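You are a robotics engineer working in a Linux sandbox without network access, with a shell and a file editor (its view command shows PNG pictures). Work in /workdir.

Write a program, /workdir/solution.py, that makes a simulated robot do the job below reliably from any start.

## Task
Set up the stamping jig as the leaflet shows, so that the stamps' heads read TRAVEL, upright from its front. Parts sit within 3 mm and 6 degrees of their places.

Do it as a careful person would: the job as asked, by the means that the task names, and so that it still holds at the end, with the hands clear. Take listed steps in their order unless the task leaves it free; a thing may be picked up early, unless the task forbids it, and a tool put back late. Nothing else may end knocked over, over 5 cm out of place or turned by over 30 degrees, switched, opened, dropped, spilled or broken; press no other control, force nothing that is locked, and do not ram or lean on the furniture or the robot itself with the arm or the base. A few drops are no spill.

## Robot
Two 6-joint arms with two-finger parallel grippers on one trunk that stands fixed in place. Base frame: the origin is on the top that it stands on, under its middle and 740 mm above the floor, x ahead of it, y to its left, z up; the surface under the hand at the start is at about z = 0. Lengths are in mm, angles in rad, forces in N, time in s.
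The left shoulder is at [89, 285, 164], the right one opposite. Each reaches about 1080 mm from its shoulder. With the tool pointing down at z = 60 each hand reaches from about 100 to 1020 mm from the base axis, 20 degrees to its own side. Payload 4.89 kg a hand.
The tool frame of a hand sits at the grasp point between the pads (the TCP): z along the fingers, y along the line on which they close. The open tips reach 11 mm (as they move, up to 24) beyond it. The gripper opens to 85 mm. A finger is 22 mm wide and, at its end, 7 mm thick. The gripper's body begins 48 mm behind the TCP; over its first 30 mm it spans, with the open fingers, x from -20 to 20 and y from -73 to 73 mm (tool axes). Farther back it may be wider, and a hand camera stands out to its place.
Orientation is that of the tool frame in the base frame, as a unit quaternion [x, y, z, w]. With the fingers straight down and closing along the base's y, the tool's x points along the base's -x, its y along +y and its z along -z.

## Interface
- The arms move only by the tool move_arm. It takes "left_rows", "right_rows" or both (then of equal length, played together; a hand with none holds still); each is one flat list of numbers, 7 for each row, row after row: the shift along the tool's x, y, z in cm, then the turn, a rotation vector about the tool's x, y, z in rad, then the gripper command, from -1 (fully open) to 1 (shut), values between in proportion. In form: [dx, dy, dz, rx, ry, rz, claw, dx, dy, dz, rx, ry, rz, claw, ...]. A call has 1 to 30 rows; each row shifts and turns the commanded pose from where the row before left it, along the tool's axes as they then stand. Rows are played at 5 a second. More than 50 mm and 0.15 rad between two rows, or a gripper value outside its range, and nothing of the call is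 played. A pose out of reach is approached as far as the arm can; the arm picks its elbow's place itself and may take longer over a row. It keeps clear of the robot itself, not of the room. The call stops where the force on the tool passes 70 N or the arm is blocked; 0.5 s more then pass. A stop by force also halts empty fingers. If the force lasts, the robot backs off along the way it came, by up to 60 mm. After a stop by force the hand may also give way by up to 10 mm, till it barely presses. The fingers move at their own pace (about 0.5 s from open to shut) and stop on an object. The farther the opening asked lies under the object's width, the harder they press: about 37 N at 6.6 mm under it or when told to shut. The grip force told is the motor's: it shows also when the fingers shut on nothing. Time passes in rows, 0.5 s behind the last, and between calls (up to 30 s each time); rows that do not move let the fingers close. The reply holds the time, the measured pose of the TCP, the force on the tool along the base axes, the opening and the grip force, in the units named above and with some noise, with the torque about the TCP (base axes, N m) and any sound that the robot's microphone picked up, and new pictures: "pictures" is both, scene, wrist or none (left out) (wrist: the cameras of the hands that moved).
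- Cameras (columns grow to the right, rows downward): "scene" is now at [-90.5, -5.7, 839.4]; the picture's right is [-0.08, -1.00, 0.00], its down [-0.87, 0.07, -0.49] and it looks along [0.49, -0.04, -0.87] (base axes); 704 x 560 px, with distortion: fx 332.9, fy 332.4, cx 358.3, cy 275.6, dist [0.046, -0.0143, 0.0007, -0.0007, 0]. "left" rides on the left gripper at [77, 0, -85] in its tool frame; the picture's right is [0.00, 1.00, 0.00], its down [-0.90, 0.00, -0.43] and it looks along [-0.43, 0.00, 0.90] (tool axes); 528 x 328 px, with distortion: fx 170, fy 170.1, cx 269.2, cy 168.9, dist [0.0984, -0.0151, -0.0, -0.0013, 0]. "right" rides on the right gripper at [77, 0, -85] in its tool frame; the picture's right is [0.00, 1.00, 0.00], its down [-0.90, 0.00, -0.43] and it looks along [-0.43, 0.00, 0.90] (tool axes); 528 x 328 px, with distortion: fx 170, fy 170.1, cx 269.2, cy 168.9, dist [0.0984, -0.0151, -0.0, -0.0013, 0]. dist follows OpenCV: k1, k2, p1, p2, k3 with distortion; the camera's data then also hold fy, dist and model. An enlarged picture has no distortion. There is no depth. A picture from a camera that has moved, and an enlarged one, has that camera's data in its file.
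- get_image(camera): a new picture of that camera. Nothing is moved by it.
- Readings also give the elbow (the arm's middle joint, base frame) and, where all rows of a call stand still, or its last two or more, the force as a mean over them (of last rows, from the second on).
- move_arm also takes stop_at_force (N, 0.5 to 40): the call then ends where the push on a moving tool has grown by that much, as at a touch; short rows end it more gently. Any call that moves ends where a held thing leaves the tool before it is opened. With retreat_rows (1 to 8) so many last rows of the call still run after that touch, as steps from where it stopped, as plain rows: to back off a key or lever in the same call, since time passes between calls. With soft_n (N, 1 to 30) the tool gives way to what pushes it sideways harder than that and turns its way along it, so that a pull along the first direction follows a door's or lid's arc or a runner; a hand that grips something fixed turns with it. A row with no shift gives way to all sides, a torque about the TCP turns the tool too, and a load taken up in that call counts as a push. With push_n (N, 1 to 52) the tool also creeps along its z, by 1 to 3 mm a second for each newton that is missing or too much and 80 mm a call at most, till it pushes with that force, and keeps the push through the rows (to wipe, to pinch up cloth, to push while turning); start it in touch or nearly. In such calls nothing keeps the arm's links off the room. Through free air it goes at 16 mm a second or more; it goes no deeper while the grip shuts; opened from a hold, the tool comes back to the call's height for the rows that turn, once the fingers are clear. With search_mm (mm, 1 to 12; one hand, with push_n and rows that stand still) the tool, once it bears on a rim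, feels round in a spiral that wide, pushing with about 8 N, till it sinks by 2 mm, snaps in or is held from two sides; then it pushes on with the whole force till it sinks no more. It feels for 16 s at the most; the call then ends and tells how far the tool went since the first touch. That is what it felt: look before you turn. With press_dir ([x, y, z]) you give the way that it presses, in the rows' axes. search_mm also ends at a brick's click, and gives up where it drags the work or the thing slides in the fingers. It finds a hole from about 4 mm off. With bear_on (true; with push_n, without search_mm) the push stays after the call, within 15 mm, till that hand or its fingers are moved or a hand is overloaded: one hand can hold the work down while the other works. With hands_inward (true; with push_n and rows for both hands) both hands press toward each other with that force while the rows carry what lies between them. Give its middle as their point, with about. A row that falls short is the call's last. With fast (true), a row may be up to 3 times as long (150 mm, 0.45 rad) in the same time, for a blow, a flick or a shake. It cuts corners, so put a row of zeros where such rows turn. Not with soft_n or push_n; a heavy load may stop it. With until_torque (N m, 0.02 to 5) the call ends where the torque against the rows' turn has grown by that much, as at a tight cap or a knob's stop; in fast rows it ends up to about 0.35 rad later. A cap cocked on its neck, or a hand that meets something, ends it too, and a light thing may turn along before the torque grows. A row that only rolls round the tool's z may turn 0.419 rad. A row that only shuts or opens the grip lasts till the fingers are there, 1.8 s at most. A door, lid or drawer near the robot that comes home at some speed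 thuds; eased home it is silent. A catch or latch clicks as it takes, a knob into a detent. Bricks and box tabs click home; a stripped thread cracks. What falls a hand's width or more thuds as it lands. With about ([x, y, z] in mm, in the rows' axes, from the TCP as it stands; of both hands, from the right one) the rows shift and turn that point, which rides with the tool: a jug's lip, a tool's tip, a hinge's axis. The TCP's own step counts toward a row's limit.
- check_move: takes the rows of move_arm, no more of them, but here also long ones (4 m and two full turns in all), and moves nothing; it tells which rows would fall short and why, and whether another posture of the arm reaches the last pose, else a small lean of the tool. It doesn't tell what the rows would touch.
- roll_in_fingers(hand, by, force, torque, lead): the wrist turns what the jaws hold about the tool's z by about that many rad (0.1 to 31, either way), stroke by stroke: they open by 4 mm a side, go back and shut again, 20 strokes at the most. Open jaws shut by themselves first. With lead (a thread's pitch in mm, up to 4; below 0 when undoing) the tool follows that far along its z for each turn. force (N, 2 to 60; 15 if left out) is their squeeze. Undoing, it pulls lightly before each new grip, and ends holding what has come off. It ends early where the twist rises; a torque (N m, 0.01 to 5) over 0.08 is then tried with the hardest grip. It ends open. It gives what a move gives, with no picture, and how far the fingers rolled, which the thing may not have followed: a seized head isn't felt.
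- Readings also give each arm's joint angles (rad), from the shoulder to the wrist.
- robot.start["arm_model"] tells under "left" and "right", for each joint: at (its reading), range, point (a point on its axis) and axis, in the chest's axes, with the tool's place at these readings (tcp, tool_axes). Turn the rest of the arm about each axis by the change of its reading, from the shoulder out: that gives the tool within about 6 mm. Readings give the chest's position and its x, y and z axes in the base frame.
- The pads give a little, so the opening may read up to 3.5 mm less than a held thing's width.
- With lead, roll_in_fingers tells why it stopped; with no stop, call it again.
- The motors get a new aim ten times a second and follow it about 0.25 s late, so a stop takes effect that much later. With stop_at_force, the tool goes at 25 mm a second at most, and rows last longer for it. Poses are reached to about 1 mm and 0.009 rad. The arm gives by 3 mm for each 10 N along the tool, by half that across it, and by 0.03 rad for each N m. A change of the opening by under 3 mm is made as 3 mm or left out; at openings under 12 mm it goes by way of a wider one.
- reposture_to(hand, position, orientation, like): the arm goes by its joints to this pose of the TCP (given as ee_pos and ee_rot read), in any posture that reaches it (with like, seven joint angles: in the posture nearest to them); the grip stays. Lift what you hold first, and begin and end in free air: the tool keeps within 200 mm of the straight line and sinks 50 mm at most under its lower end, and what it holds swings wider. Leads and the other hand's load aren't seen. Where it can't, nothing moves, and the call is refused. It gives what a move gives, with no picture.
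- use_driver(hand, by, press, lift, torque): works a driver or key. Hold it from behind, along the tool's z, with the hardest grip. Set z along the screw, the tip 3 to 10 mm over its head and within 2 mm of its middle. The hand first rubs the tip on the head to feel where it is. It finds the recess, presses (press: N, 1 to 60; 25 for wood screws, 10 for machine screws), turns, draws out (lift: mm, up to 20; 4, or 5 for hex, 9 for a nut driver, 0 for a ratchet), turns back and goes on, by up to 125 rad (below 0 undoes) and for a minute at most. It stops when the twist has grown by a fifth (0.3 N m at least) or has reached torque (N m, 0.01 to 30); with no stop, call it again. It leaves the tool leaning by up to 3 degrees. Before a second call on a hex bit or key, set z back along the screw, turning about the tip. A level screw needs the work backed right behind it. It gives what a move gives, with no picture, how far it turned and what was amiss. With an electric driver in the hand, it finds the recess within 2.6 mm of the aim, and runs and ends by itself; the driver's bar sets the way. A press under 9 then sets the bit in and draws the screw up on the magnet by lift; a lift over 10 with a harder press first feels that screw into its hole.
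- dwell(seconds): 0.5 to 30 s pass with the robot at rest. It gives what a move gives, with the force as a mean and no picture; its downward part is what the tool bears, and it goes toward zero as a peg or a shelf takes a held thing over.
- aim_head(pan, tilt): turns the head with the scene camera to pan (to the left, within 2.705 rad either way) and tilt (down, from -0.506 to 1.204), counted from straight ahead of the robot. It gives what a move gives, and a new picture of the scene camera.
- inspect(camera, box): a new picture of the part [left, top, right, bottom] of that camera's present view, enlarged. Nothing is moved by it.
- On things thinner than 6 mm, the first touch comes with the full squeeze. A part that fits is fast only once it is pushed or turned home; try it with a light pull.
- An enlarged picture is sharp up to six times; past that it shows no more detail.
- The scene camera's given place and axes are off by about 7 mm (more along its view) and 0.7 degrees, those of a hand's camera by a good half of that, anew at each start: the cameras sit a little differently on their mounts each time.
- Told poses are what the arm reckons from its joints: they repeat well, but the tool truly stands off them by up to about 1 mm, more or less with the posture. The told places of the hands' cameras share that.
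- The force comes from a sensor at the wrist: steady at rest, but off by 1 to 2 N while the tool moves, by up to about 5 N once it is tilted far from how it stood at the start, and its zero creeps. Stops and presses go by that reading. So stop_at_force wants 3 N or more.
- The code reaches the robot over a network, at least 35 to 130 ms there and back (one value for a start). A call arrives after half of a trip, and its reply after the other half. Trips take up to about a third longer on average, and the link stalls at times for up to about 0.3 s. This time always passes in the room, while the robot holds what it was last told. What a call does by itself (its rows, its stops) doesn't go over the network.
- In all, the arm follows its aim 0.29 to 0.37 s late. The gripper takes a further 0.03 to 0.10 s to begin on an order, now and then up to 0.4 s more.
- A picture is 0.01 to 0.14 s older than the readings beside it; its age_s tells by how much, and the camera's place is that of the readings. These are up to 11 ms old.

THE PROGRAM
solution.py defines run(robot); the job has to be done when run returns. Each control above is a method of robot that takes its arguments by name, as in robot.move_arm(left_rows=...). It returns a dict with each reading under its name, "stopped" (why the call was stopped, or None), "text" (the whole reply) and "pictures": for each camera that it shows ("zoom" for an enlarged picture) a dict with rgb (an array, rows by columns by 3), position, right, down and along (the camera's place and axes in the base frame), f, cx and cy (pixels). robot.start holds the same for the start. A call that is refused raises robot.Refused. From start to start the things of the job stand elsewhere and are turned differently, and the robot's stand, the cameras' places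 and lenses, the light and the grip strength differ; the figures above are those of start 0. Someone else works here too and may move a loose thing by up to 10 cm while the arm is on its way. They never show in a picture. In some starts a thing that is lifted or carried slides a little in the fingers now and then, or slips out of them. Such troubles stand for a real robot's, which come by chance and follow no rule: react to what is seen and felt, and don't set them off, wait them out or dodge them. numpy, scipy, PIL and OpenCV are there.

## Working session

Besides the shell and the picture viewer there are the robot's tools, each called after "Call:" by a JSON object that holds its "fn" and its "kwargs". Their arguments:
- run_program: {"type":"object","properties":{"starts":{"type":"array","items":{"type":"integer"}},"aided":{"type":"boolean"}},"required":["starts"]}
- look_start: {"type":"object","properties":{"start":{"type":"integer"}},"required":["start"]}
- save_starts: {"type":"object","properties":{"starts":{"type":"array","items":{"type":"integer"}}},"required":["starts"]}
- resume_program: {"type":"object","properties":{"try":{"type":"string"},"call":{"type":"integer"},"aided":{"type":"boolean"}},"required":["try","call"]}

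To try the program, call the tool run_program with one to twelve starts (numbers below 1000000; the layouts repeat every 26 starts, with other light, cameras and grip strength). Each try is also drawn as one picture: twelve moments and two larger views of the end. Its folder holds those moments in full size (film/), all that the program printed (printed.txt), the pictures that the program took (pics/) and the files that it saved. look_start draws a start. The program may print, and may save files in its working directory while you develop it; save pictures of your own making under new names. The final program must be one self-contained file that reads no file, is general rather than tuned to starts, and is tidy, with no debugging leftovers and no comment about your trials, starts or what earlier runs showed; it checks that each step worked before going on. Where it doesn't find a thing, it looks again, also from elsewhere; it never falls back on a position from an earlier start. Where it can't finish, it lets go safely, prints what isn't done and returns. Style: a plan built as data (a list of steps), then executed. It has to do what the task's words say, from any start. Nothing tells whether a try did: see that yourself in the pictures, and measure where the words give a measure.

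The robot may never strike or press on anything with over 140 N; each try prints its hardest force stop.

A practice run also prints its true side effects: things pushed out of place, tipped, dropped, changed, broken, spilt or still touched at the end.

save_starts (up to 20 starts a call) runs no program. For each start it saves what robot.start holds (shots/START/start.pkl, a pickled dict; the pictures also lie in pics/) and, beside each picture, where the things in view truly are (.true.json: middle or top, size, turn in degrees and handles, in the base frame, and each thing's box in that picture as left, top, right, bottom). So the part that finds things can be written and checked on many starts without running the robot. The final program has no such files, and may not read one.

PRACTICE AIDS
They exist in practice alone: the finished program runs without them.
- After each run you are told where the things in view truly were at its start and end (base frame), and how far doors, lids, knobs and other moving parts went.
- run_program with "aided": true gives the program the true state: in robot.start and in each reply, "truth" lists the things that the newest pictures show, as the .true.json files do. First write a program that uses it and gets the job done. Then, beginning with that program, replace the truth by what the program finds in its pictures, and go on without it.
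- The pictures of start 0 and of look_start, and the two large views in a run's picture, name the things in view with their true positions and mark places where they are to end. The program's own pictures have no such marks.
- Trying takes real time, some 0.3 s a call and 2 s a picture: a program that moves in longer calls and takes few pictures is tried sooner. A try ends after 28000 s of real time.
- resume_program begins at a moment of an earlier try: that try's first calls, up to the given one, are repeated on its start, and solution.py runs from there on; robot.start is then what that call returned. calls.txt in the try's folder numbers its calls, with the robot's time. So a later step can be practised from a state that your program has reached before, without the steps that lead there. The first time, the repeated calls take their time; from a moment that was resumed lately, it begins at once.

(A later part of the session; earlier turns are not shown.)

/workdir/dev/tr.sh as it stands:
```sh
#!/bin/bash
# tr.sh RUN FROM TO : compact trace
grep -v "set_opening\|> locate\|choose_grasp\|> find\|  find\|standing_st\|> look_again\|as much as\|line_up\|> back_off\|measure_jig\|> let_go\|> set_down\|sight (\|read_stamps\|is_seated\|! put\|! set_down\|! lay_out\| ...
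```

```bash
cd /workdir && dev/tr.sh 027_start20 170 700 | grep -v "refine\|settle_on" | head -120
```

```text
 174.3 sink (30.24, 4.00, 6) -> False [339.0 189.5 77.4 | 90.1 0.2 -0.1] F=[ 0.2 -0.4 -0.2]
 177.2 > put (stamp T)
 177.2 EXP drop at 17 of 21
 182.4 SOUND heard: thud
 184.9 EXP truth [('letter t stamp', [249.0, -58.0, 6.0], -24.0, 90)]
 198.8 look_again -> stamp12.0[248.8 -57.8 -0.6 | -114.5 -1.6 -0.3](v47, v51) 
 198.8 > pick (stamp T, stamp12.0[248.8 -57.8 -0.6 | -114.5 -1.6 -0.3](v47, v51), )
 212.9 look_again -> stamp12.0[248.8 -57.7 -0.5 | -114.0 -0.1 -0.2](v47, v51, v52) 
 218.1 sink (20.71, 2.00, 6) -> False [249.0 -57.3 24.5 | 66.1 0.0 0.2] F=[ 0.4 -0.2 0.2]
 221.0 > lay_out (stamp T)
 232.0 measure_grip () -> None [0.3 1.3 -25.3 | 179.8 1.5 0.1]
 237.2 sink (18, 1.50, 4) -> True [131.0 160.7 25.5 | 90.0 1.5 0.3] F=[0.3 0. 0.9]
 252.9 look_again -> stamp12.0[129.9 160.0 -0.9 | -90.0 1.1 -0.2](v60, v64) 
 252.9 > pick (stamp T, stamp12.0[129.9 160.0 -0.9 | -90.0 1.1 -0.2](v60, v64), )
 269.0 look_again -> stamp12.0[129.8 159.8 -0.5 | -90.4 -0.1 0.1](v60, v64, v65) 
 279.1 sink (27.44, 2.00, 6) -> False [129.9 130.1 26.0 | -90.6 45.0 -0.0] F=[1.2 0.5 0.7]
 282.0 > stand_up (stamp T)
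 283.5 STOPPED 4 : the held thing left the tool; [131.0, 130.0, 136.0] [1.4, 0.9, -0.4] 0.0
 299.3 look_again -> stamp12.0[135.2 150.0 -0.5 | -95.0 -1.2 -0.4](v72, v76) 
 299.3 > pick (stamp T, stamp12.0[135.2 150.0 -0.5 | -95.0 -1.2 -0.4](v72, v76), )
 315.2 look_again -> stamp12.0[135.0 150.5 0.5 | -94.9 0.7 0.4](v72, v76, v77) 
 320.4 sink (20.52, 2.00, 6) -> False [135.0 150.2 26.5 | 85.3 -0.2 -0.2] F=[ 0.5 -0.5 0.5]
 323.2 ! pick the stamp slipped out of the fingers
 324.8 STOPPED 1 : the held thing left the tool; [133.8, 149.0, 55.5] [-0.5, 0.5, -0.2] 0.0
 324.8 ! back_off  ( 1 : the held thing left the tool)
 324.8 ! install  ( 1 : the held thing left the tool)
 324.8 > install (stamp R)
 324.8 > pick (stamp R, stamp12.0[339.8 269.7 4.0 | 179.9 -0.0 0.0](), )
 339.2 sink (30.24, 4.00, 6) -> False [335.2 269.8 76.8 | -0.5 -0.1 0.0] F=[0.3 0.2 0. ]
 342.1 > put (stamp R)
 342.1 EXP drop at 8 of 15
 345.4 SOUND heard: thud
 347.8 EXP truth [('letter r stamp', [263.0, 153.0, 6.0], -97.0, 90)]
 362.2 look_again -> stamp12.0[262.5 153.5 0.5 | 172.4 0.5 0.6](v85, v89) 
 362.2 > pick (stamp R, stamp12.0[262.5 153.5 0.5 | 172.4 0.5 0.6](v85, v89), )
 388.1 look_again -> stamp12.0[135.0 151.6 -2.5 | -53.8 3.1 -4.4](v95, v99) 
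 388.1 > pick (stamp R, stamp12.0[135.0 151.6 -2.5 | -53.8 3.1 -4.4](v95, v99), )
 401.6 look_again -> stamp12.0[135.2 151.0 -0.7 | -54.1 2.7 -4.6](v95, v99, v100) 
 408.9 sink (19.74, 2.00, 6) -> True [145.1 141.5 25.8 | -54.0 2.6 -4.6] F=[-0.7 0.3 0.8]
 411.9 STOPPED 4 : the held thing left the tool; [145.9, 141.2, 55.6] [-0.7, -0.6, -0.6] 0.0
 411.9 ! pick  ( 4 : the held thing left the tool)
 429.1 look_again -> stamp12.0[111.5 137.9 -3.8 | -73.7 5.2 0.1](v108, v112) 
 429.1 > pick (stamp R, stamp12.0[111.5 137.9 -3.8 | -73.7 5.2 0.1](v108, v112), )
 441.7 look_again -> stamp12.0[111.4 137.8 -3.2 | -73.9 4.4 0.2](v108, v112, v113) 
 450.9 sink (19.74, 2.00, 6) -> True [114.8 123.9 25.0 | -73.9 4.5 -0.0] F=[-0.3 -0.2 0.5]
 453.9 > lay_out (stamp R)
 465.0 measure_grip () -> None [-11.5 1.4 -31.1 | -0.3 -3.7 -0.1]
 471.0 sink (18, 1.50, 4) -> True [128.7 146.8 28.9 | -89.5 4.0 0.3] F=[-0.4 0.6 0.8]
 487.6 look_again -> stamp12.0[130.1 159.6 -0.5 | -90.1 -1.0 -0.7](v123, v127) 
 487.6 > pick (stamp R, stamp12.0[130.1 159.6 -0.5 | -90.1 -1.0 -0.7](v123, v127), )
 499.9 ! pick the stamp R is no longer where it was seen
 517.6 look_again -> stamp12.0[34.7 179.4 -2.2 | -81.0 -2.4 -5.0](v135, v139) 
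 517.6 > pick (stamp R, stamp12.0[34.7 179.4 -2.2 | -81.0 -2.4 -5.0](v135, v139), )
 534.9 look_again -> stamp12.0[34.6 180.1 -0.5 | -81.3 0.4 -6.2](v135, v139, v140) 
 541.9 sink (19.74, 2.00, 6) -> False [39.3 168.6 25.9 | 98.6 -0.6 6.5] F=[0. 0.9 0.7]
 544.8 > lay_out (stamp R)
 556.7 measure_grip () -> None [23.2 0.9 -35.9 | 179.6 2.0 0.1]
 558.0 STOPPED 3 : the held thing left the tool; [129.8, 140.8, 50.2] [0.0, 0.0, 0.3] 0.0
 574.8 look_again -> stamp12.0[128.4 162.0 -0.5 | -90.5 -0.2 -0.4](v150, v154) 
 574.8 > pick (stamp R, stamp12.0[128.4 162.0 -0.5 | -90.5 -0.2 -0.4](v150, v154), )
 586.8 look_again -> stamp12.0[128.4 162.2 -0.6 | -90.3 1.1 -0.5](v150, v154, v155) 
 593.9 sink (19.86, 2.00, 6) -> False [128.0 150.1 25.2 | 89.6 -0.1 -0.1] F=[-0.3 0.1 -0.2]
 596.7 > lay_out (stamp R)
 598.8 STOPPED 6 : the held thing left the tool; [136.7, 129.5, 154.9] [-0.4, 0.8, -0.4] 0.0
 598.8 SOUND heard: thud
 612.7 look_again -> stamp12.0[100.5 143.5 -1.5 | -127.1 2.6 5.3](v161, v165) 
 612.7 > pick (stamp R, stamp12.0[100.5 143.5 -1.5 | -127.1 2.6 5.3](v161, v165), )
 625.9 look_again -> stamp12.0[100.4 142.9 -0.1 | -126.7 0.9 5.5](v161, v165, v166) 
 632.9 sink (19.74, 2.00, 6) -> False [91.6 134.8 26.9 | 53.2 -0.7 -5.5] F=[-0.3 0.7 0.2]
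 635.8 > lay_out (stamp R)
 646.8 measure_grip () -> None [12.8 1.2 -27.4 | 179.8 1.1 0.2]
 654.7 sink (18, 1.50, 4) -> True [132.0 147.9 27.9 | 90.3 0.9 -0.1] F=[0.4 0.6 0.5]
 669.9 look_again -> stamp12.0[131.1 160.1 -1.6 | -89.9 1.3 -0.3](v174, v178) 
 669.9 > pick (stamp R, stamp12.0[131.1 160.1 -1.6 | -89.9 1.3 -0.3](v174, v178), )
 686.0 look_again -> stamp12.0[131.2 160.2 -1.8 | -90.0 1.7 0.3](v174, v178, v179) 
 696.0 sink (27.43, 2.00, 6) -> False [131.4 130.9 25.2 | -90.2 45.0 -0.4] F=[0.9 1. 0.7]
 698.9 > stand_up (stamp R)
```

```bash
cd /workdir && wc -l dev/p*.py && cat dev/p6_job.py
```

```text
  142 dev/p1_geometry.py
  214 dev/p2_things.py
  165 dev/p3_fit.py
  207 dev/p4_find.py
  185 dev/p5_hand.py
  676 dev/p6_job.py
 1589 total


# ---------------------------------------------------------------- the job

LOOK_HEIGHT = 138.0     # of the TCP; the tips then pass over everything on the mat
CLEAR_HEIGHT = 108.0    # of the lowest point of whatever is carried
HIGH = 305.0            # over the leaflet and under the shelf
LOOK_OPENING = 56.0
PAD_WIDTH = 22.0
SLANT = math.pi / 4
ATTEMPTS = 12
SURVEY_STATIONS = [(300, 0), (300, -240), (300, 240), (370, -380), (390, 120), (390, -150), (350, 400), (240, 60)]


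def nearest_turn(found, expected):
    """A symmetric thing's pose, half turned if that brings it nearer to the expected one."""
    return found if abs(wrap(heading(found) - heading(expected))) < math.pi / 2 else found @ HALF_TURN


def at_height(tool, z):
    return shifted(tool, z=z - tool[2, 3])


def square_region(centre, radius, z):
    return [(centre[0] + i * radius, centre[1] + j * radius, z) for i in (-1, 0, 1) for j in (-1, 0, 1)]


def grasp_pose(kind, where, place, flip, tilt, slant=0.0):
    """The tool pose that grips a thing at a place along it, leaning with it by up to the tilt.

    With a slant the tool also leans along the thing, the camera on the upper side, and the pads' corners take it."""
    pivot = (kind.tip_level + kind.size[2]) / 2
    swing = unit(np.cross((0, 0, 1), where[:3, 2]))
    excess = max(lean(where) - tilt, 0) if lean(where) > 0.06 else lean(where)
    frame = nudged(where @ flat(place, 0, pivot), np.r_[0, 0, 0, -excess * swing])
    tips = frame @ flat(0, 0, kind.tip_level - pivot, flip) @ pose(turn=(0, slant, 0))
    return tips @ flat(-PAD_WIDTH / 2 if slant else 0, 0, tip_reach(kind.size[1])) @ DOWN


def slanted_grasp(where):
    """The tool pose that grips a lying stamp from aslant over its head."""
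    return grasp_pose(LYING_STAMP, where, 20, 0, 0, SLANT)


def centred(grip):
    """A thing's pose in the tool frame once the pads have squared it up between them."""
    across = np.sign(grip[1, 1]) * np.array([0.0, 1.0, 0.0])
    along = unit(grip[:3, 0] * (1, 0, 1))
    result = pose(grip[:3, 3] * (1, 0, 1))
    result[:3, :3] = np.column_stack([along, across, np.cross(along, across)])
    return result


@dataclass
class Sighting:
    """A thing that has been measured, and the views that showed it."""
    kind: Kind
    pose: np.ndarray
    views: list
    score: float = 1.0


class Job:
    def __init__(self, robot):
        self.hands = {side: Hand(robot, side) for side in ("right", "left")}
        self.hand = self.hands["right"]
        self.jig = None
        self.fitted = []
        self.last_seen = {}
        self.astray = None      # about where the present stamp is, once it is out of both the rack and the hand
        self.laid_out = None    # where a fallen stamp was laid for a slanted grip
        self.blocks = 0         # how often something was in the way of the fingers for the present part
        self.held = None        # the kind of thing in the fingers
        self.grip = None        # and its pose in the tool frame

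    # ------------------------------------------------------------ getting about

    def prepare(self):
        """Both hands rise off the leaflet and draw back, and the left one makes room."""
        for hand in self.hands.values():
            up = at_height(hand.tool, max(hand.tool[2, 3], HIGH))
            hand.move(up, downward(min(up[0, 3], 360), up[1, 3], HIGH, 0))
            hand.set_opening(LOOK_OPENING)
        self.swing(self.hands["left"], math.radians(150))

    def swing(self, hand, bearing):
        """Takes a hand round its arm's foot, stretching it once it is past the bench."""
        dx, dy = hand.tool[:2, 3] - hand.foot
        start, goals = math.atan2(dy, dx), []
        for angle in np.linspace(start, bearing, math.ceil(abs(bearing - start) / 0.3) + 2)[1:]:
            radius = np.interp(angle, [0.0, 1.2, 2.6], [330, 400, 560])
            spot = hand.foot + radius * np.array([math.cos(angle), math.sin(angle)])
            goals.append(downward(*spot, HIGH, hand.bearing(spot)))
        hand.move(*goals)

    def safe_height(self):
        if self.held is not None:
            return max(LOOK_HEIGHT, CLEAR_HEIGHT + box_corners(self.grip, self.held.size)[:, 2].max())
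        return LOOK_HEIGHT if self.astray is None else LOOK_HEIGHT + 30

    def route(self, goal, start=None, height=None):
        """Up, across and down to the goal."""
        start = self.hand.aim if start is None else start
        height = height or self.safe_height()
        return [at_height(start, max(height, start[2, 3])), at_height(goal, max(height, goal[2, 3])), goal]

    def first_in_reach(self, tools):
        return next((tool for tool in tools if self.hand.can_reach(*self.route(tool))), None)

    def travel(self, tool):
        self.hand.move(*self.route(tool), step=25 if self.held else 40)
        self.hand.rest()
        self.check_hold()

    def go(self, *choices):
        """Goes to the first of these tool poses that is in reach."""
        tool = self.first_in_reach(choices)
        if tool is None:
            raise Trouble(f"the {self.hand.side} hand cannot reach the place")
        self.travel(tool)

    @staticmethod
    def over_rack(rack):
        return [flat(*rack[:2, 3], 175, facing) @ flat(50, 0, 0) @ DOWN for facing in (0, -0.8, 0.8, -1.6, 1.6, 3.1)]

    def viewpoints(self, where, aside=38.0):
        """Tool poses that look along a thing from a little to one side, the handiest first."""
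        poses = []
        for rank, (along, across, turn) in enumerate([(0, aside, 0), (50, aside, 0), (-50, aside, 0), (0, 0, math.pi / 2)]):
            for flip in (0, math.pi):
                for side in (1, -1):
                    frame = flat(*where[:2, 3], self.safe_height(), heading(where) + flip + turn)
                    tool = frame @ flat(along, side * across, 0) @ DOWN
                    swivel = abs(self.hand.wrist(tool) - self.hand.wrist(self.hand.aim))
                    poses.append((10 * rank + swivel + (tool[0, 3] - where[0, 3]) / 100, tool))
        return [tool for _, tool in sorted(poses, key=lambda item: item[0])]

    # ------------------------------------------------------------ looking

    def covers(self, kind):
        """What may hide a thing of this kind: the jig, or, for the jig, what the hand holds."""
        if kind.name != "jig":
            return [(self.jig, jig_kind(self.fitted).shape.solids)]
        if self.held is None:
            return []
        length, width, height = self.held.size
        return [(self.hand.tool @ self.grip, Shape().solid(length + 3, width + 3, -1, height + 1).solids)]

    def close_views(self, where, size, margin=8.0):
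        spans = [(-0.5, 0.02), (-0.02, 0.5)] if size[0] > 100 else [(-0.5, 0.5)]
        views = [self.hand.look(box_corners(where, size, margin, span)) for span in spans]
        return [view for view in views if view]

    def sightings(self, kind, centre, radius, guess=None):
        """Poses at which the thing may be: the guess, and then what has its colour and outline."""
        if guess is not None:
            yield guess
        view = self.hand.look(square_region(centre, radius, kind.size[2]))
        if view:
            yield from sight(view, kind, np.array(centre, float), radius + 60)

    def lookouts(self, kind, guess):
        """Takes the hand to one place after another, and yields the middle and radius of what it overlooks there."""
        side = {"jig": 0, RACK.name: 240}.get(kind.name, -240) if guess is None else guess[1, 3]
        stations = sorted(SURVEY_STATIONS[:3], key=lambda station: abs(station[1] - side)) + SURVEY_STATIONS[3:]
        places = [([downward(x, y, 280, 0)], (x - 10, y), 230) for x, y in stations]
        if guess is not None:
            places.insert(0, (self.over_rack(guess) if kind is RACK else self.viewpoints(guess), guess[:2, 3], 130))
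        for tools, centre, radius in places:
            tool = self.first_in_reach(tools)
            if tool is not None:
                self.travel(tool)
                yield centre, radius

    def identify(self, kinds, centre, radius, guess=None):
        """The sighting of a thing that has the colour and the edges of one of these kinds, or None."""
        best, found = GOOD_FIT, None
        for rough in self.sightings(kinds[0], centre, radius, guess):
            views = self.close_views(rough, kinds[0].size, 14)
            for kind in kinds:
                loose = kind if self.hand.calibrated else replace(kind, slack=ANY_WAY)
                fit = settle_on(views, loose, rough, self.covers(kind))
                if merit_of(fit) > best and (kind.slack is ANY_WAY or lean(fit.pose) < 0.3):
                    best, found = fit.score, Sighting(kind, fit.pose, views, fit.score)
                if best > SURE_FIT:
                    return found
        return found

    def locate(self, kinds, guess=None):
        """Finds a thing and measures it from close above. The hand goes low only over what has been identified."""
        for centre, radius in self.lookouts(kinds[0], guess):
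            aimed_at = guess if radius < 200 else None
            for _ in range(4):
                found = self.identify(kinds, centre, radius, aimed_at)
                if found is None:
                    break
                if aimed_at is not None:
                    change = gap(aimed_at, nearest_turn(found.pose, aimed_at))
                    if np.linalg.norm(change[:2]) < 25 and abs(change[5]) < 0.3:
                        return found
                aimed_at, centre, radius = found.pose, found.pose[:2, 3], 130
                self.go(*self.viewpoints(aimed_at))
        raise Trouble(f"the {kinds[0].name} was not found")

    def look_again(self, found):
        """The sighting, improved by a look from where the hand stands now; None if that look doesn't bear it out."""
        kind, covers = found.kind, self.covers(found.kind)
        views = self.close_views(found.pose, kind.size)
        fit = refine(found.views + views, kind.shape, found.pose, kind.slack, covers, reaches=(3, 2, 1.5, 1, 0.8, 0.6, 0.6))
        check = refine(views, kind.shape, fit.pose, LEVEL, covers, reaches=(0.6,))
        return Sighting(kind, fit.pose, found.views + views) if check.score > GOOD_FIT else None

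    # ------------------------------------------------------------ the jig

    def study_jig(self):
        """Looks at the jig from all round. That tells where the camera sits on its hand, and which side is the front."""
        hand, kind = self.hand, jig_kind(self.fitted)
        for _ in range(ATTEMPTS):
            self.jig = self.locate([kind], self.jig).pose
            seen = []
            for tool in self.stations_round(self.jig):
                self.travel(tool)
                seen.append(self.identify([kind], self.jig[:2, 3], 130, self.jig))
            seen = [found for found in seen if found and found.score > 0.75]
            if len(seen) < 3:
                continue
            stations = [found.views for found in seen]
            fit = learn_mount(hand, stations, [nearest_turn(found.pose, self.jig) for found in seen], kind)
            singles = [refine(views, kind.shape, fit.pose, LEVEL) for views in stations]
            agree = all(np.linalg.norm(gap(fit.pose, single.pose)[:2]) < 0.8 and single.score > found.score - 0.2
                        for single, found in zip(singles, seen))
            if not agree:
                hand.mount_error = np.eye(4)
                continue
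            hand.calibrated = True
            front = self.front_side(sum(stations, []), fit.pose)
            if front:
                self.jig = fit.pose if front < 0 else fit.pose @ HALF_TURN
                return
        raise Trouble("the jig could not be measured")

    def stations_round(self, jig):
        """Tool poses that look at the jig from its four sides, in the order of the wrist's turn."""
        stations = []
        for quarter in range(4):
            for skew in (0, 0.3, -0.3):
                frame = flat(*jig[:2, 3], LOOK_HEIGHT, heading(jig) + quarter * math.pi / 2 + skew)
                tool = frame @ (flat(-25, 0, 0) if quarter % 2 else flat(15, 0, 35 * quarter)) @ DOWN
                if self.hand.can_reach(*self.route(tool)):
                    stations.append(tool)
                    break
        return sorted(stations, key=self.hand.wrist, reverse=self.hand.wrist(self.hand.aim) > 0)

    @staticmethod
    def front_side(views, jig):
        """The sign of y on the long side that bears the red label, or 0 if that isn't clear."""
        reds = [max((red for red in (redness(view, jig, side) for view in views) if red is not None), default=0.1)
                for side in (-1, 1)]
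        return 0 if max(reds) < 0.35 or abs(reds[0] - reds[1]) < 0.25 else (-1 if reds[0] > reds[1] else 1)

    def measure_jig(self):
        """Measures the jig from where the hand stands. Tells whether it is still where it was."""
        kind = jig_kind(self.fitted)
        views = self.close_views(self.jig, kind.size)
        fit = refine(views, kind.shape, self.jig, LEVEL, self.covers(kind))
        if fit.score < GOOD_FIT or fit.count < 25 or np.linalg.norm(gap(self.jig, fit.pose)[:2]) > 2.5:
            return False
        self.jig = fit.pose
        return True

    def find_jig_again(self):
        found = nearest_turn(self.locate([jig_kind(self.fitted)], self.jig).pose, self.jig)
        if abs(gap(self.jig, found)[5]) > 0.6:
            views = []
            for tool in self.stations_round(found):
                self.go(at_height(tool, max(tool[2, 3], self.safe_height())))
                views += self.close_views(found, JIG_SIZE)
            front = self.front_side(views, found)
            if not front:
                raise Trouble("the jig's front could not be told")
            found = found if front < 0 else found @ HALF_TURN
        self.jig = found

    # ------------------------------------------------------------ finding the parts

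    def read_rack(self, centre, radius):
        """Notes the stamps that stand in the rack, if it is in view, and returns them by letter."""
        for rack in itertools.islice(self.sightings(RACK, centre, radius), 2):
            floor = shifted(rack, z=SOCKET_FLOOR)
            view = self.hand.look(box_corners(shifted(floor, z=STAMP_SIZE[2]), (150, 100, 0)))
            stamps = read_stamps(view, floor, 90, 70) if view else {}
            if stamps:
                self.last_seen[RACK.name] = rack
                self.last_seen.update({f"stamp {letter}": where for letter, where in stamps.items()})
                return stamps
        return {}

    def standing_stray(self, part, centre, radius):
        """The sighting of a stamp that stands anywhere in this region, or None."""
< truncated lines 308-387 >
...)), abs(hand.wrist(goal))) > 2.7)
                options.append((cost, flip, hand.harder(grasp, margin), hand.harder(goal, margin)))
            for _, flip, grasp, goal in sorted(options, key=lambda option: option[0]):
                if hand.can_reach(*self.route(grasp), *self.route(goal, grasp, height)):
                    return lambda where: grasp_pose(kind, where, place, flip, tilt, slant)
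        raise Trouble(f"the {part.name} is out of reach")

    def pick(self, part, found, grasp_of):
        """Takes a last look at the part from just over it, grips it and lifts it free."""
        hand, kind = self.hand, found.kind
        corners = carry(inverse(grasp_of(found.pose)), box_corners(found.pose, kind.size))
        depth = kind.size[2] - kind.tip_level
        approach = max(depth, min(tip_reach(0) - corners[:, 2].min(), depth + 12)) + 10
        over = grasp_of(found.pose) @ flat(0, 0, -approach)
        self.go(at_height(over, max(over[2, 3], self.safe_height())))
        hand.set_opening(np.ptp(corners[:, 1]) + 11)
        hand.creep(over)
        found = self.look_again(found) if found.views else self.read_again(part, found.pose)
        if found is None:
            raise Trouble(f"the {part.name} is no longer where it was seen")

        grasp = grasp_of(found.pose)
        hand.line_up(grasp @ flat(0, 0, -approach))
        hand.sink(approach, 4.0 if depth > 10 else 2.0, 6, along=grasp[:3, 2])
        bite = 3.5 if lean(grasp @ DOWN) < 0.4 else 0.5
        if hand.tool[2, 3] - grasp[2, 3] > min(depth - bite, 8):
            raise Blocked(f"the fingers did not get down round the {part.name}")
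        hand.set_opening(0)
        if abs(hand.opening - kind.size[1] + 1) > 3:
            raise Trouble(f"the {part.name} is not between the fingers")
        self.held, self.grip = kind, centred(inverse(hand.tool) @ found.pose)
        self.astray = None
        hand.move(shifted(hand.aim, z=30 if part.letter else 12), step=8)
        self.check_hold()

    def has_slipped(self):
        return self.held is not None and self.hand.opening < self.held.size[1] - 5

    def check_hold(self):
        if self.has_slipped():
            raise Trouble(f"the {self.held.name} slipped out of the fingers")

    def measure_grip(self):
        """Sees how the part sits in the fingers."""
        self.check_hold()
        kind = self.held
        views = self.close_views(self.hand.tool @ self.grip, kind.size, 10)
        tool, loose = self.hand.tool, (3, 0.7, 3, 0.01, 0.05, 0.01)
        expected = tool @ self.grip
        # One view tells little about how far down a stamp hangs, so that is kept unless the stamp has moved.
        best = refine(views, kind.shape, expected, (3, 0.7, 0.3, 0.01, 0.05, 0.01) if kind is STAMP else loose)
        slide = np.linalg.norm(box_corners(best.pose, kind.size) - box_corners(expected, kind.size), axis=1).max()
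        if best.score < 0.8 or slide > 2.5:
            for pitch in (0, 0.1, -0.1, 0.22, -0.22):
                start = search(views, kind.shape, tool @ pose(turn=(0, pitch, 0)) @ self.grip, {0: 12, 2: 12, 4: 0.07})
                other = refine(views, kind.shape, start, loose)
                best = other if other.score > best.score + 0.04 else best
        if best.score < 0.5:
            raise Trouble(f"the {kind.name} could not be made out in the fingers")
        self.grip = inverse(tool) @ best.pose

    def let_go(self, part, widen=10):
        """Opens the fingers, draws them out along their length and rises. Notes where the part was left."""
        hand = self.hand
        where = hand.tool @ self.grip
        hand.set_opening(hand.opening + widen)
        self.held = None
        self.note_loose(part, where)
        hand.move(hand.aim @ flat(0, 0, -30), step=10)
        hand.move(at_height(hand.aim, max(hand.aim[2, 3], LOOK_HEIGHT)))
        hand.set_opening(LOOK_OPENING)

    def note_loose(self, part, where):
        if part.letter:
            self.astray = flat(*where[:2, 3], 0, heading(where))
        else:
            self.last_seen[part.name] = flat(*where[:2, 3], 0, heading(where))

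    # ------------------------------------------------------------ righting what has fallen over

    def clear_places(self, half_length):
        """Frames on bare mat, with room along their +x for the tool to lean, and so much either way along their y."""
        self.go(*(downward(200, 0, 280, facing) for facing in (0, 0.6, -0.6)))
        view = self.hand.look(square_region((130, 30), 300, 0))
        spots = itertools.product((130, 160, 100, 190, 70), (160, 220, 100, -140, -200, 280, 40, -80, -20))
        for (x, y), degrees in itertools.product(spots, (90, 270, 135, 225, 180)):
            frame = flat(x, y, 0, math.radians(degrees))
            if is_bare(view, frame @ flat(35, 0, 0), 85, half_length):
                yield frame

    def holding(self, where):
        """The tool pose that holds the part at this pose, shifted so that it just stands on the mat."""
        return shifted(where, z=-box_corners(where, self.held.size)[:, 2].min()) @ inverse(self.grip)

    def set_down(self, part, choices, widen=10):
        """Sets the held part on the mat, by feel, in the first of these poses that is in reach."""
        hand = self.hand
        where = next((where for where in choices if hand.can_reach(*self.route(hand.harder(self.holding(where), 10)))), None)
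        if where is None:
            raise Trouble(f"there is no clear place in reach for the {part.name}")
        self.travel(shifted(self.holding(where), z=30))
        self.measure_grip()
        hand.line_up(shifted(self.holding(where), z=10))
        if not hand.sink(18, 1.5, 4):
            raise Trouble(f"the {part.name} did not touch the mat")
        self.check_hold()
        self.let_go(part, widen)

    def top_side(self, guide):
        """The tipped guide's pose, turned so that its +y face is the one that belongs on top."""
        widths = []
        for side in (1, -1):
            frames = [guide @ flat(along, side * 15, 0, -side * math.pi / 2) for along in (0, 30, -30)]
            tool = self.first_in_reach(downward(*frame[:2, 3], LOOK_HEIGHT, heading(frame)) for frame in frames)
            if tool is None:
                return guide
            self.travel(tool)
            widths.append(bevel_width(self.close_views(guide, TIPPED_GUIDE.size), guide, side))
        return guide if widths[0] >= widths[1] else guide @ HALF_TURN

    def tip_upright(self, part):
        """Sets the guide down leaning past its balance, so that it settles on its underside."""
        leaning = flat(0, 0, 0, math.pi / 2) @ pose(turn=(0.82, 0, 0))
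        self.set_down(part, (frame @ leaning for frame in self.clear_places(105)), widen=6)

    def lay_out(self, part):
        """Lays a stamp where a slanted grip can reach it."""
        def in_reach(frame):
            return self.hand.can_reach(*self.route(self.hand.harder(slanted_grasp(frame), 20)))

        self.set_down(part, filter(in_reach, self.clear_places(45)))
        self.laid_out = self.astray

    def is_laid_out(self, where):
        return self.laid_out is not None and (np.abs(gap(self.laid_out, where)) < (15, 15, 8, 0.2, 0.2, 0.2)).all()

    def stand_up(self, part):
        """Turns a stamp in the slanted grip by a quarter and stands it on the mat."""
        upright = flat(0, 0, 0, math.pi) @ pose(turn=(0, -math.pi / 2, 0))
        self.set_down(part, (frame @ upright for frame in self.clear_places(45)))

    def take_upright(self, part):
        """Picks the part up, first setting it on its feet if it has fallen over."""
        for _ in range(5):
            found = self.find(part)
            if found.kind is part.kind:
                return self.pick(part, found, self.choose_grasp(part, found))
            if found.kind is TIPPED_GUIDE:
                found.pose = self.top_side(found.pose)
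                self.pick(part, found, self.choose_grasp(part, found))
                self.tip_upright(part)
            elif self.is_laid_out(found.pose):
                self.laid_out = None
                self.pick(part, found, slanted_grasp)
                self.stand_up(part)
            else:
                self.pick(part, found, self.choose_grasp(part, found))
                self.lay_out(part)
        raise Trouble(f"the {part.name} does not stay upright")

    # ------------------------------------------------------------ placing

    def tool_over(self, part, rise):
        """The tool poses that hold the part this far over its seat, the one that turns the wrist least first."""
        tools = [shifted(seat, z=rise) @ inverse(self.grip) for seat in self.seats(part)]
        return sorted(tools, key=lambda tool: abs(self.hand.wrist(tool) - self.hand.wrist(self.hand.aim)))

    def bring_over_seat(self, part):
        """Carries the part to just over its seat, and lines it up by looks at the jig and at the grip."""
        hand, hover = self.hand, part.entry + 4
        # Beside the jig, the part hides little of it and is itself seen against the bare mat.
        beside, rise = (50, CLEAR_HEIGHT - part.seat[2, 3]) if part.letter else (36, POST_TOP + 22 - part.seat[2, 3])
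        for _ in range(3):
            tool = self.first_in_reach(self.tool_over(part, 0))
            spots = [] if tool is None else [shifted(tool, z=rise) @ flat(0, side * beside, 0) for side in (1, -1)]
            self.go(*sorted(spots, key=lambda spot: spot[0, 3]))
            self.measure_grip()
            if self.measure_jig():
                break
            self.find_jig_again()
        else:
            raise Trouble("the jig does not stay in place")
        hand.move(self.tool_over(part, rise)[0], step=15)
        hand.line_up(self.tool_over(part, hover)[0], self.grip[:3, 3])

    def height_over_seat(self, part):
        return (self.hand.tool @ self.grip)[2, 3] - part.seat[2, 3]

    def put(self, part):
        """Lowers the part onto its seat by feel, and lets go only once the seat bears it."""
        hand = self.hand
        self.bring_over_seat(part)
        self.check_hold()
        touched = hand.sink(self.height_over_seat(part) - part.entry + 4, 1.0, 11 if part.kind is GUIDE else 7)
        if not touched:
            hand.sink(self.height_over_seat(part) - 3, 2.0, 9)
        if self.height_over_seat(part) < part.entry - 2.5:
            touched = hand.sink(self.height_over_seat(part) + 8, 1.0, 6)
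        self.check_hold()
        if not touched or not -5.5 < self.height_over_seat(part) < min(part.entry / 2.4, 5):
            raise Trouble(f"the {part.name} came to {self.height_over_seat(part):.0f} mm over its seat")
        self.let_go(part)

    def is_seated(self, part):
        """Looks, from over the jig, whether the part sits in its place."""
        seat = self.jig @ part.seat
        if part.letter:
            view = self.hand.look(box_corners(shifted(seat, z=STAMP_SIZE[2]), (12, 12, 0), 10))
            where = read_stamps(view, seat, 12, 12).get(part.letter) if view else None
            return where is not None and np.abs(gap(seat, where)[:2]).max() < 2.5 and abs(gap(seat, where)[5]) < 0.09
        views, covers = self.close_views(seat, part.kind.size), [(self.jig, posts().solids)]
        fit = refine(views, part.kind.shape, seat, (10, 10, 0.5, 1e-4, 0.005, 0.1), covers)
        error = np.abs(difference(seat, fit.pose))
        return fit.score > 0.75 and error[:2].max() < 1.8 and error[2] < 3 and error[4:].max() < 0.02

    def install(self, part):
        problem, self.blocks = None, 0
        for _ in range(ATTEMPTS):
            try:
                if self.held not in (None, part.kind):
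                    self.lay_aside(part)
                if self.held is None:
                    self.take_upright(part)
                self.put(part)
                if not self.is_seated(part):
                    raise Trouble(f"the {part.name} does not sit in its place")
                self.last_seen[part.name], self.astray = self.jig @ part.seat, None
                self.fitted.append(part)
                return
            except Trouble as trouble:
                problem = trouble
                print(f"Trying again: {trouble}.")
                self.back_off(part)
                if isinstance(trouble, Blocked) and self.held is None:
                    self.make_room(part)
        if self.held is not None:
            self.lay_aside(part)
        raise problem

    def make_room(self, part):
        """The next grip goes to another place on the part. A guide that lies close by the tag is laid aside."""
        self.blocks += 1
        if part.kind is TAG and self.blocks == 2:
            guide = parts_in_order()[1]
            try:
                self.take_upright(guide)
                self.lay_aside(guide)
            except Trouble:
                self.back_off(guide)

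    def back_off(self, part):
        """Rises clear after a mishap, and notes where the part fell if it did."""
        hand = self.hand
        hand.rest()
        if self.has_slipped():
            self.note_loose(part, hand.tool @ self.grip)
            self.held = None
        elif self.held is None and hand.claw > 0.99:
            hand.set_opening(hand.opening + 6)
        hand.move(at_height(hand.aim, max(hand.aim[2, 3], self.safe_height())), step=12)
        if self.held is None:
            hand.set_opening(LOOK_OPENING)

    def lay_aside(self, part):
        across = flat(0, 0, 0, math.pi / 2)
        self.set_down(part, (frame @ across for frame in self.clear_places(max(self.held.size[0] / 2 + 10, 45))))

    def check_word(self):
        """Reads the heads from above, from the jig's front."""
        self.find_jig_again()
        self.go(*(flat(*self.jig[:2, 3], 190, facing) @ flat(60, 0, 0) @ DOWN for facing in (0, 0.8, -0.8)))
        wrong = [part.name for part in self.fitted if part.letter and not self.is_seated(part)]
        if wrong:
            raise Trouble(f"not in place: {', '.join(wrong)}")

    def withdraw(self):
        self.go(downward(330, -300, HIGH, 0))


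def build_plan():
    """The steps as (what it achieves, the method of Job, its arguments), in the leaflet's order."""
    return [("make room for the working hand", Job.prepare, ()),
            ("find the jig and its front", Job.study_jig, ()),
            *((f"put the {part.name} in place", Job.install, (part,)) for part in parts_in_order()),
            (f"check that the heads read {WORD}", Job.check_word, ()),
            ("take the hands clear", Job.withdraw, ())]


def run(robot):
    job, plan = Job(robot), build_plan()
    for index, (_, action, arguments) in enumerate(plan):
        try:
            action(job, *arguments)
        except (Trouble, robot.Refused) as trouble:
            print(f"Stopped: {trouble}.")
            print("Not done: " + "; ".join(name for name, _, _ in plan[index:]) + ".")
            return
    print(f"The jig is set up and reads {WORD}.")
```

```bash
cd /workdir && cat dev/p5_hand.py && cat build.sh && cat dev/exp5.py
```

```text
# ---------------------------------------------------------------- hands

class Trouble(Exception):
    """A step did not go as planned."""


class Blocked(Trouble):
    """Something stands in the way of the fingers."""


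DOWN = pose(turn=(0, math.pi, 0))
FULL_OPENING = 85.0
WRIST_RANGE = 2.9
AIM_GRID = np.array([1.0] * 3 + [math.radians(0.5)] * 3)    # the steps in which the arm follows its aim


def downward(x, y, z, facing):
    """The tool pointing down, its camera behind it and looking towards the heading `facing`."""
    return flat(x, y, z, facing) @ DOWN


def gap(a, b):
    """Shift and rotation vector that lead from a to b, in the base axes."""
    return np.r_[b[:3, 3] - a[:3, 3], Rotation.from_matrix(b[:3, :3] @ a[:3, :3].T).as_rotvec()]


def nudged(m, change):
    """The pose m, shifted and turned where it stands, in the base axes."""
    result = pose(m[:3, 3] + change[:3], change[3:])
    result[:3, :3] = result[:3, :3] @ m[:3, :3]
    return result


def facing_and_tilt(tool):
    turn = Rotation.from_matrix((tool @ DOWN)[:3, :3])
    _, _, z, w = turn.as_quat()
    facing = wrap(2 * math.atan2(z, w))
    return facing, (Rotation.from_rotvec((0, 0, -facing)) * turn).as_rotvec()


class Hand:
    """One arm with its gripper and its camera."""

    def __init__(self, robot, side):
        self.robot, self.side = robot, side
        self.outward = 1 if side == "left" else -1
        model = robot.start["arm_model"][side]
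        self.foot = np.array(model["point"][0][:2])
        self.sidestep = abs(np.subtract(model["tcp"], model["point"][0]) @ model["axis"][1])
        self.claw = -1.0
        self.offset = np.zeros(6)   # from the tool's told pose to the one that goes with its camera's told pose
        self.read(robot.start)
        self.aim = self.tool
        self.lens = robot.start["pictures"][side]
        self.mount = inverse(self.tool) @ camera_pose(self.lens)
        self.mount_error = np.eye(4)
        self.calibrated = False

    def read(self, reply):
        told = pose(reply[self.side + "_ee_pos"], Rotation.from_quat(reply[self.side + "_ee_rot"]).as_rotvec())
        self.tool = nudged(told, self.offset)
        self.opening = reply[self.side + "_grip_width"]
        self.force = np.array(reply[self.side + "_contact_force"])
        return reply

    def distance(self, position):
        return float(np.linalg.norm(np.asarray(position)[:2] - self.foot))

    def bearing(self, position):
        """The heading of the arm when its tool points down at this position."""
        dx, dy = np.asarray(position)[:2] - self.foot
        return math.atan2(dy, dx) + self.outward * math.asin(min(1.0, self.sidestep / math.hypot(dx, dy)))

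    def harder(self, tool, margin):
        """A tool pose moved by the margin towards the nearer edge of the arm's reach."""
        outwards = unit(tool[:2, 3] - self.foot) * (1 if self.distance(tool[:3, 3]) > 500 else -1)
        return shifted(tool, *(margin * outwards), -margin / 2)

    def wrist(self, tool):
        return wrap(facing_and_tilt(tool)[0] - self.bearing(tool[:3, 3]))

    def leg(self, start, end, step, turn):
        """Poses along a straight line, turning the way that keeps the wrist inside its range."""
        wrists = self.wrist(start), self.wrist(end)
        tilts = facing_and_tilt(start)[1], facing_and_tilt(end)[1]

        def between(share):
            position = start[:3, 3] + share * (end[:3, 3] - start[:3, 3])
            facing = self.bearing(position) + wrists[0] + share * (wrists[1] - wrists[0])
            return flat(*position, facing) @ pose(turn=tilts[0] + share * (tilts[1] - tilts[0])) @ DOWN

        trial = [between(k / 8) for k in range(9)]
        steps = np.array([difference(a, b) for a, b in zip(trial, trial[1:])])
        count = math.ceil(8 * max(np.linalg.norm(steps[:, :3], axis=1).max() / step,
                                  np.linalg.norm(steps[:, 3:], axis=1).max() / turn, 0.01))
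        return [between((k + 1) / count) for k in range(count)]

    def rows(self, goals, step, turn):
        poses = [self.aim]
        for goal in goals:
            poses += self.leg(poses[-1], goal, step, turn)
        return [[*(difference(a, b) * (0.1, 0.1, 0.1, 1, 1, 1)), self.claw] for a, b in zip(poses, poses[1:])]

    def as_argument(self, rows):
        return {self.side + "_rows": [float(value) for row in rows for value in row]}

    def play(self, rows, **options):
        """Plays the rows and returns why they were stopped, if they were."""
        for first in range(0, len(rows), 30):
            batch = rows[first:first + 30]
            reply = self.read(self.robot.move_arm(**self.as_argument(batch), **options))
            if reply["stopped"]:
                self.aim = self.tool
                return reply["stopped"]
            for row in batch:
                self.aim = self.aim @ pose(np.multiply(row[:3], 10), row[3:6])
        return None

    def can_reach(self, *goals):
        if any(abs(self.wrist(goal)) > WRIST_RANGE or self.distance(goal[:3, 3]) < self.sidestep for goal in goals):
            return False
        rows = self.rows(goals, 300, 0.9)
        return len(rows) <= 30 and "short" not in self.robot.check_move(**self.as_argument(rows))["text"]

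    def move(self, *goals, step=40, **options):
        """Goes through the goals in free air."""
        stopped = self.play(self.rows(goals, step, 0.135), **options)
        self.aim = nudged(self.tool, np.clip(gap(self.tool, self.aim), -0.8 * AIM_GRID, 0.8 * AIM_GRID))
        if stopped or np.linalg.norm(self.tool[:3, 3] - goals[-1][:3, 3]) > 8:
            reason = stopped.split(";")[0] if stopped else "out of reach"
            raise (Blocked if "force" in reason else Trouble)(f"the {self.side} hand did not get there ({reason})")

    def creep(self, goal):
        """Goes to a goal down among the things, stopping at any touch."""
        self.move(goal, step=5, stop_at_force=7)
        self.rest()

    def line_up(self, goal, point=(0, 0, 0)):
        """Brings a point that rides with the tool as exactly to its place as the arm's steps allow."""
        self.creep(goal)
        for _ in range(4):
            error = gap(self.tool, goal)
            error[:3] = carry(goal, point) - carry(self.tool, point)
            error[2] = 0
            steps = np.where(np.abs(error) > 0.62 * AIM_GRID, np.round(error / AIM_GRID), 0)
            if not steps.any():
                return
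            if steps[3:].any():
                steps[:3] = 0
            self.move(nudged(self.aim, steps * AIM_GRID))
            self.rest()

    def sink(self, depth, step, force, along=(0, 0, -1)):
        """Goes down by the depth, or until it touches. Tells whether it touched."""
        goal = shifted(self.aim, *(depth * np.array(along)))
        return depth > 0.2 and bool(self.play(self.rows([goal], step, 0.1), stop_at_force=force))

    def rest(self):
        self.read(self.robot.dwell(seconds=0.5))

    def set_opening(self, width):
        self.claw = float(np.clip(1 - 2 * width / FULL_OPENING, -1, 1))
        self.play([[0, 0, 0, 0, 0, 0, self.claw]] * 2)

    def look(self, points, margin=3):
        """An enlarged picture of the points from where the hand stands, or None if they are out of view."""
        local = carry(inverse(self.tool @ self.mount @ self.mount_error), points)
        local = local[local[:, 2] > 10]
        if not len(local):
            return None
        lens = self.lens
        matrix = np.array([[lens["f"], 0, lens["cx"]], [0, lens.get("fy", lens["f"]), lens["cy"]], [0, 0, 1]])
        rays = np.c_[np.clip(local[:, :2] / local[:, 2:], -1.5, 1.5), np.ones(len(local))]
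        pixels = cv2.projectPoints(rays, np.zeros(3), np.zeros(3), matrix, np.array(lens.get("dist", [0.0] * 5)))[0][:, 0]
        size = np.array(lens["rgb"].shape[1::-1])
        low, high = np.clip(pixels.min(0) - margin, 0, size), np.clip(pixels.max(0) + margin, 0, size)
        if (high - low).min() < 5:
            return None
        reply = self.robot.inspect(camera=self.side, box=[int(round(value)) for value in (*low, *high)])
        view = View(reply["pictures"]["zoom"], self)
        change = gap(self.tool, view.tool)
        self.offset, self.tool, self.aim = self.offset + change, view.tool, nudged(self.aim, change)
        return view
#!/bin/bash
# build.sh [dev]: concatenates the parts; with dev also the recorder
cd /workdir; cat dev/p[1-9]_*.py > dev/core.py; cp dev/core.py solution.py
[ "$1" = dev ] && cat dev/rec.py >> solution.py
python3 -c "import solution"

# practice only: lets each chosen part fall once, somewhere along its way to the jig
import random as _random
_go=Job.travel; _dropped=set(); _cur=[None]; _bos=Job.bring_over_seat
def _bos2(job,part):
    _cur[0]=part
    try: return _bos(job,part)
    finally: _cur[0]=None
Job.bring_over_seat=_bos2
def _travel2(job,tool):
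    part,h=_cur[0],job.hand
    if part is None or part.name in _dropped or not _WHICH(part): return _go(job,tool)
    _dropped.add(part.name)
    rnd=_random.Random(int(h.lens['f']*1000)+sum(map(ord,part.name))+_SEED)
    rows=h.rows(job.route(tool),25,0.135); k=rnd.randint(3,len(rows)); say('EXP drop at',k,'of',len(rows))
    rows=rows[:k]+[r[:6]+[1-2*(h.opening+8)/85] for r in (rows[k:]+[[0]*7]*3)[:3]]
    h.play(rows); h.rest(); h.set_opening(0)
    say('EXP truth',[(t['name'],t['centre'],t['yaw'],t.get('tilt')) for t in h.robot.get_image(camera='right').get('truth',[]) if ('stamp' in t['name'] and t['name'][7:9]==part.letter.lower()+' ') or (not part.letter and part.name in t['name'])])
    job.check_hold()
Job.travel=_travel2
_inst=Job.install
def _inst2(job,part):
    try: _inst(job,part)
    except Trouble as t:
        if not part.letter: raise
        print('GAVE UP',part.name,t); job.astray=None
Job.install=_inst2
```

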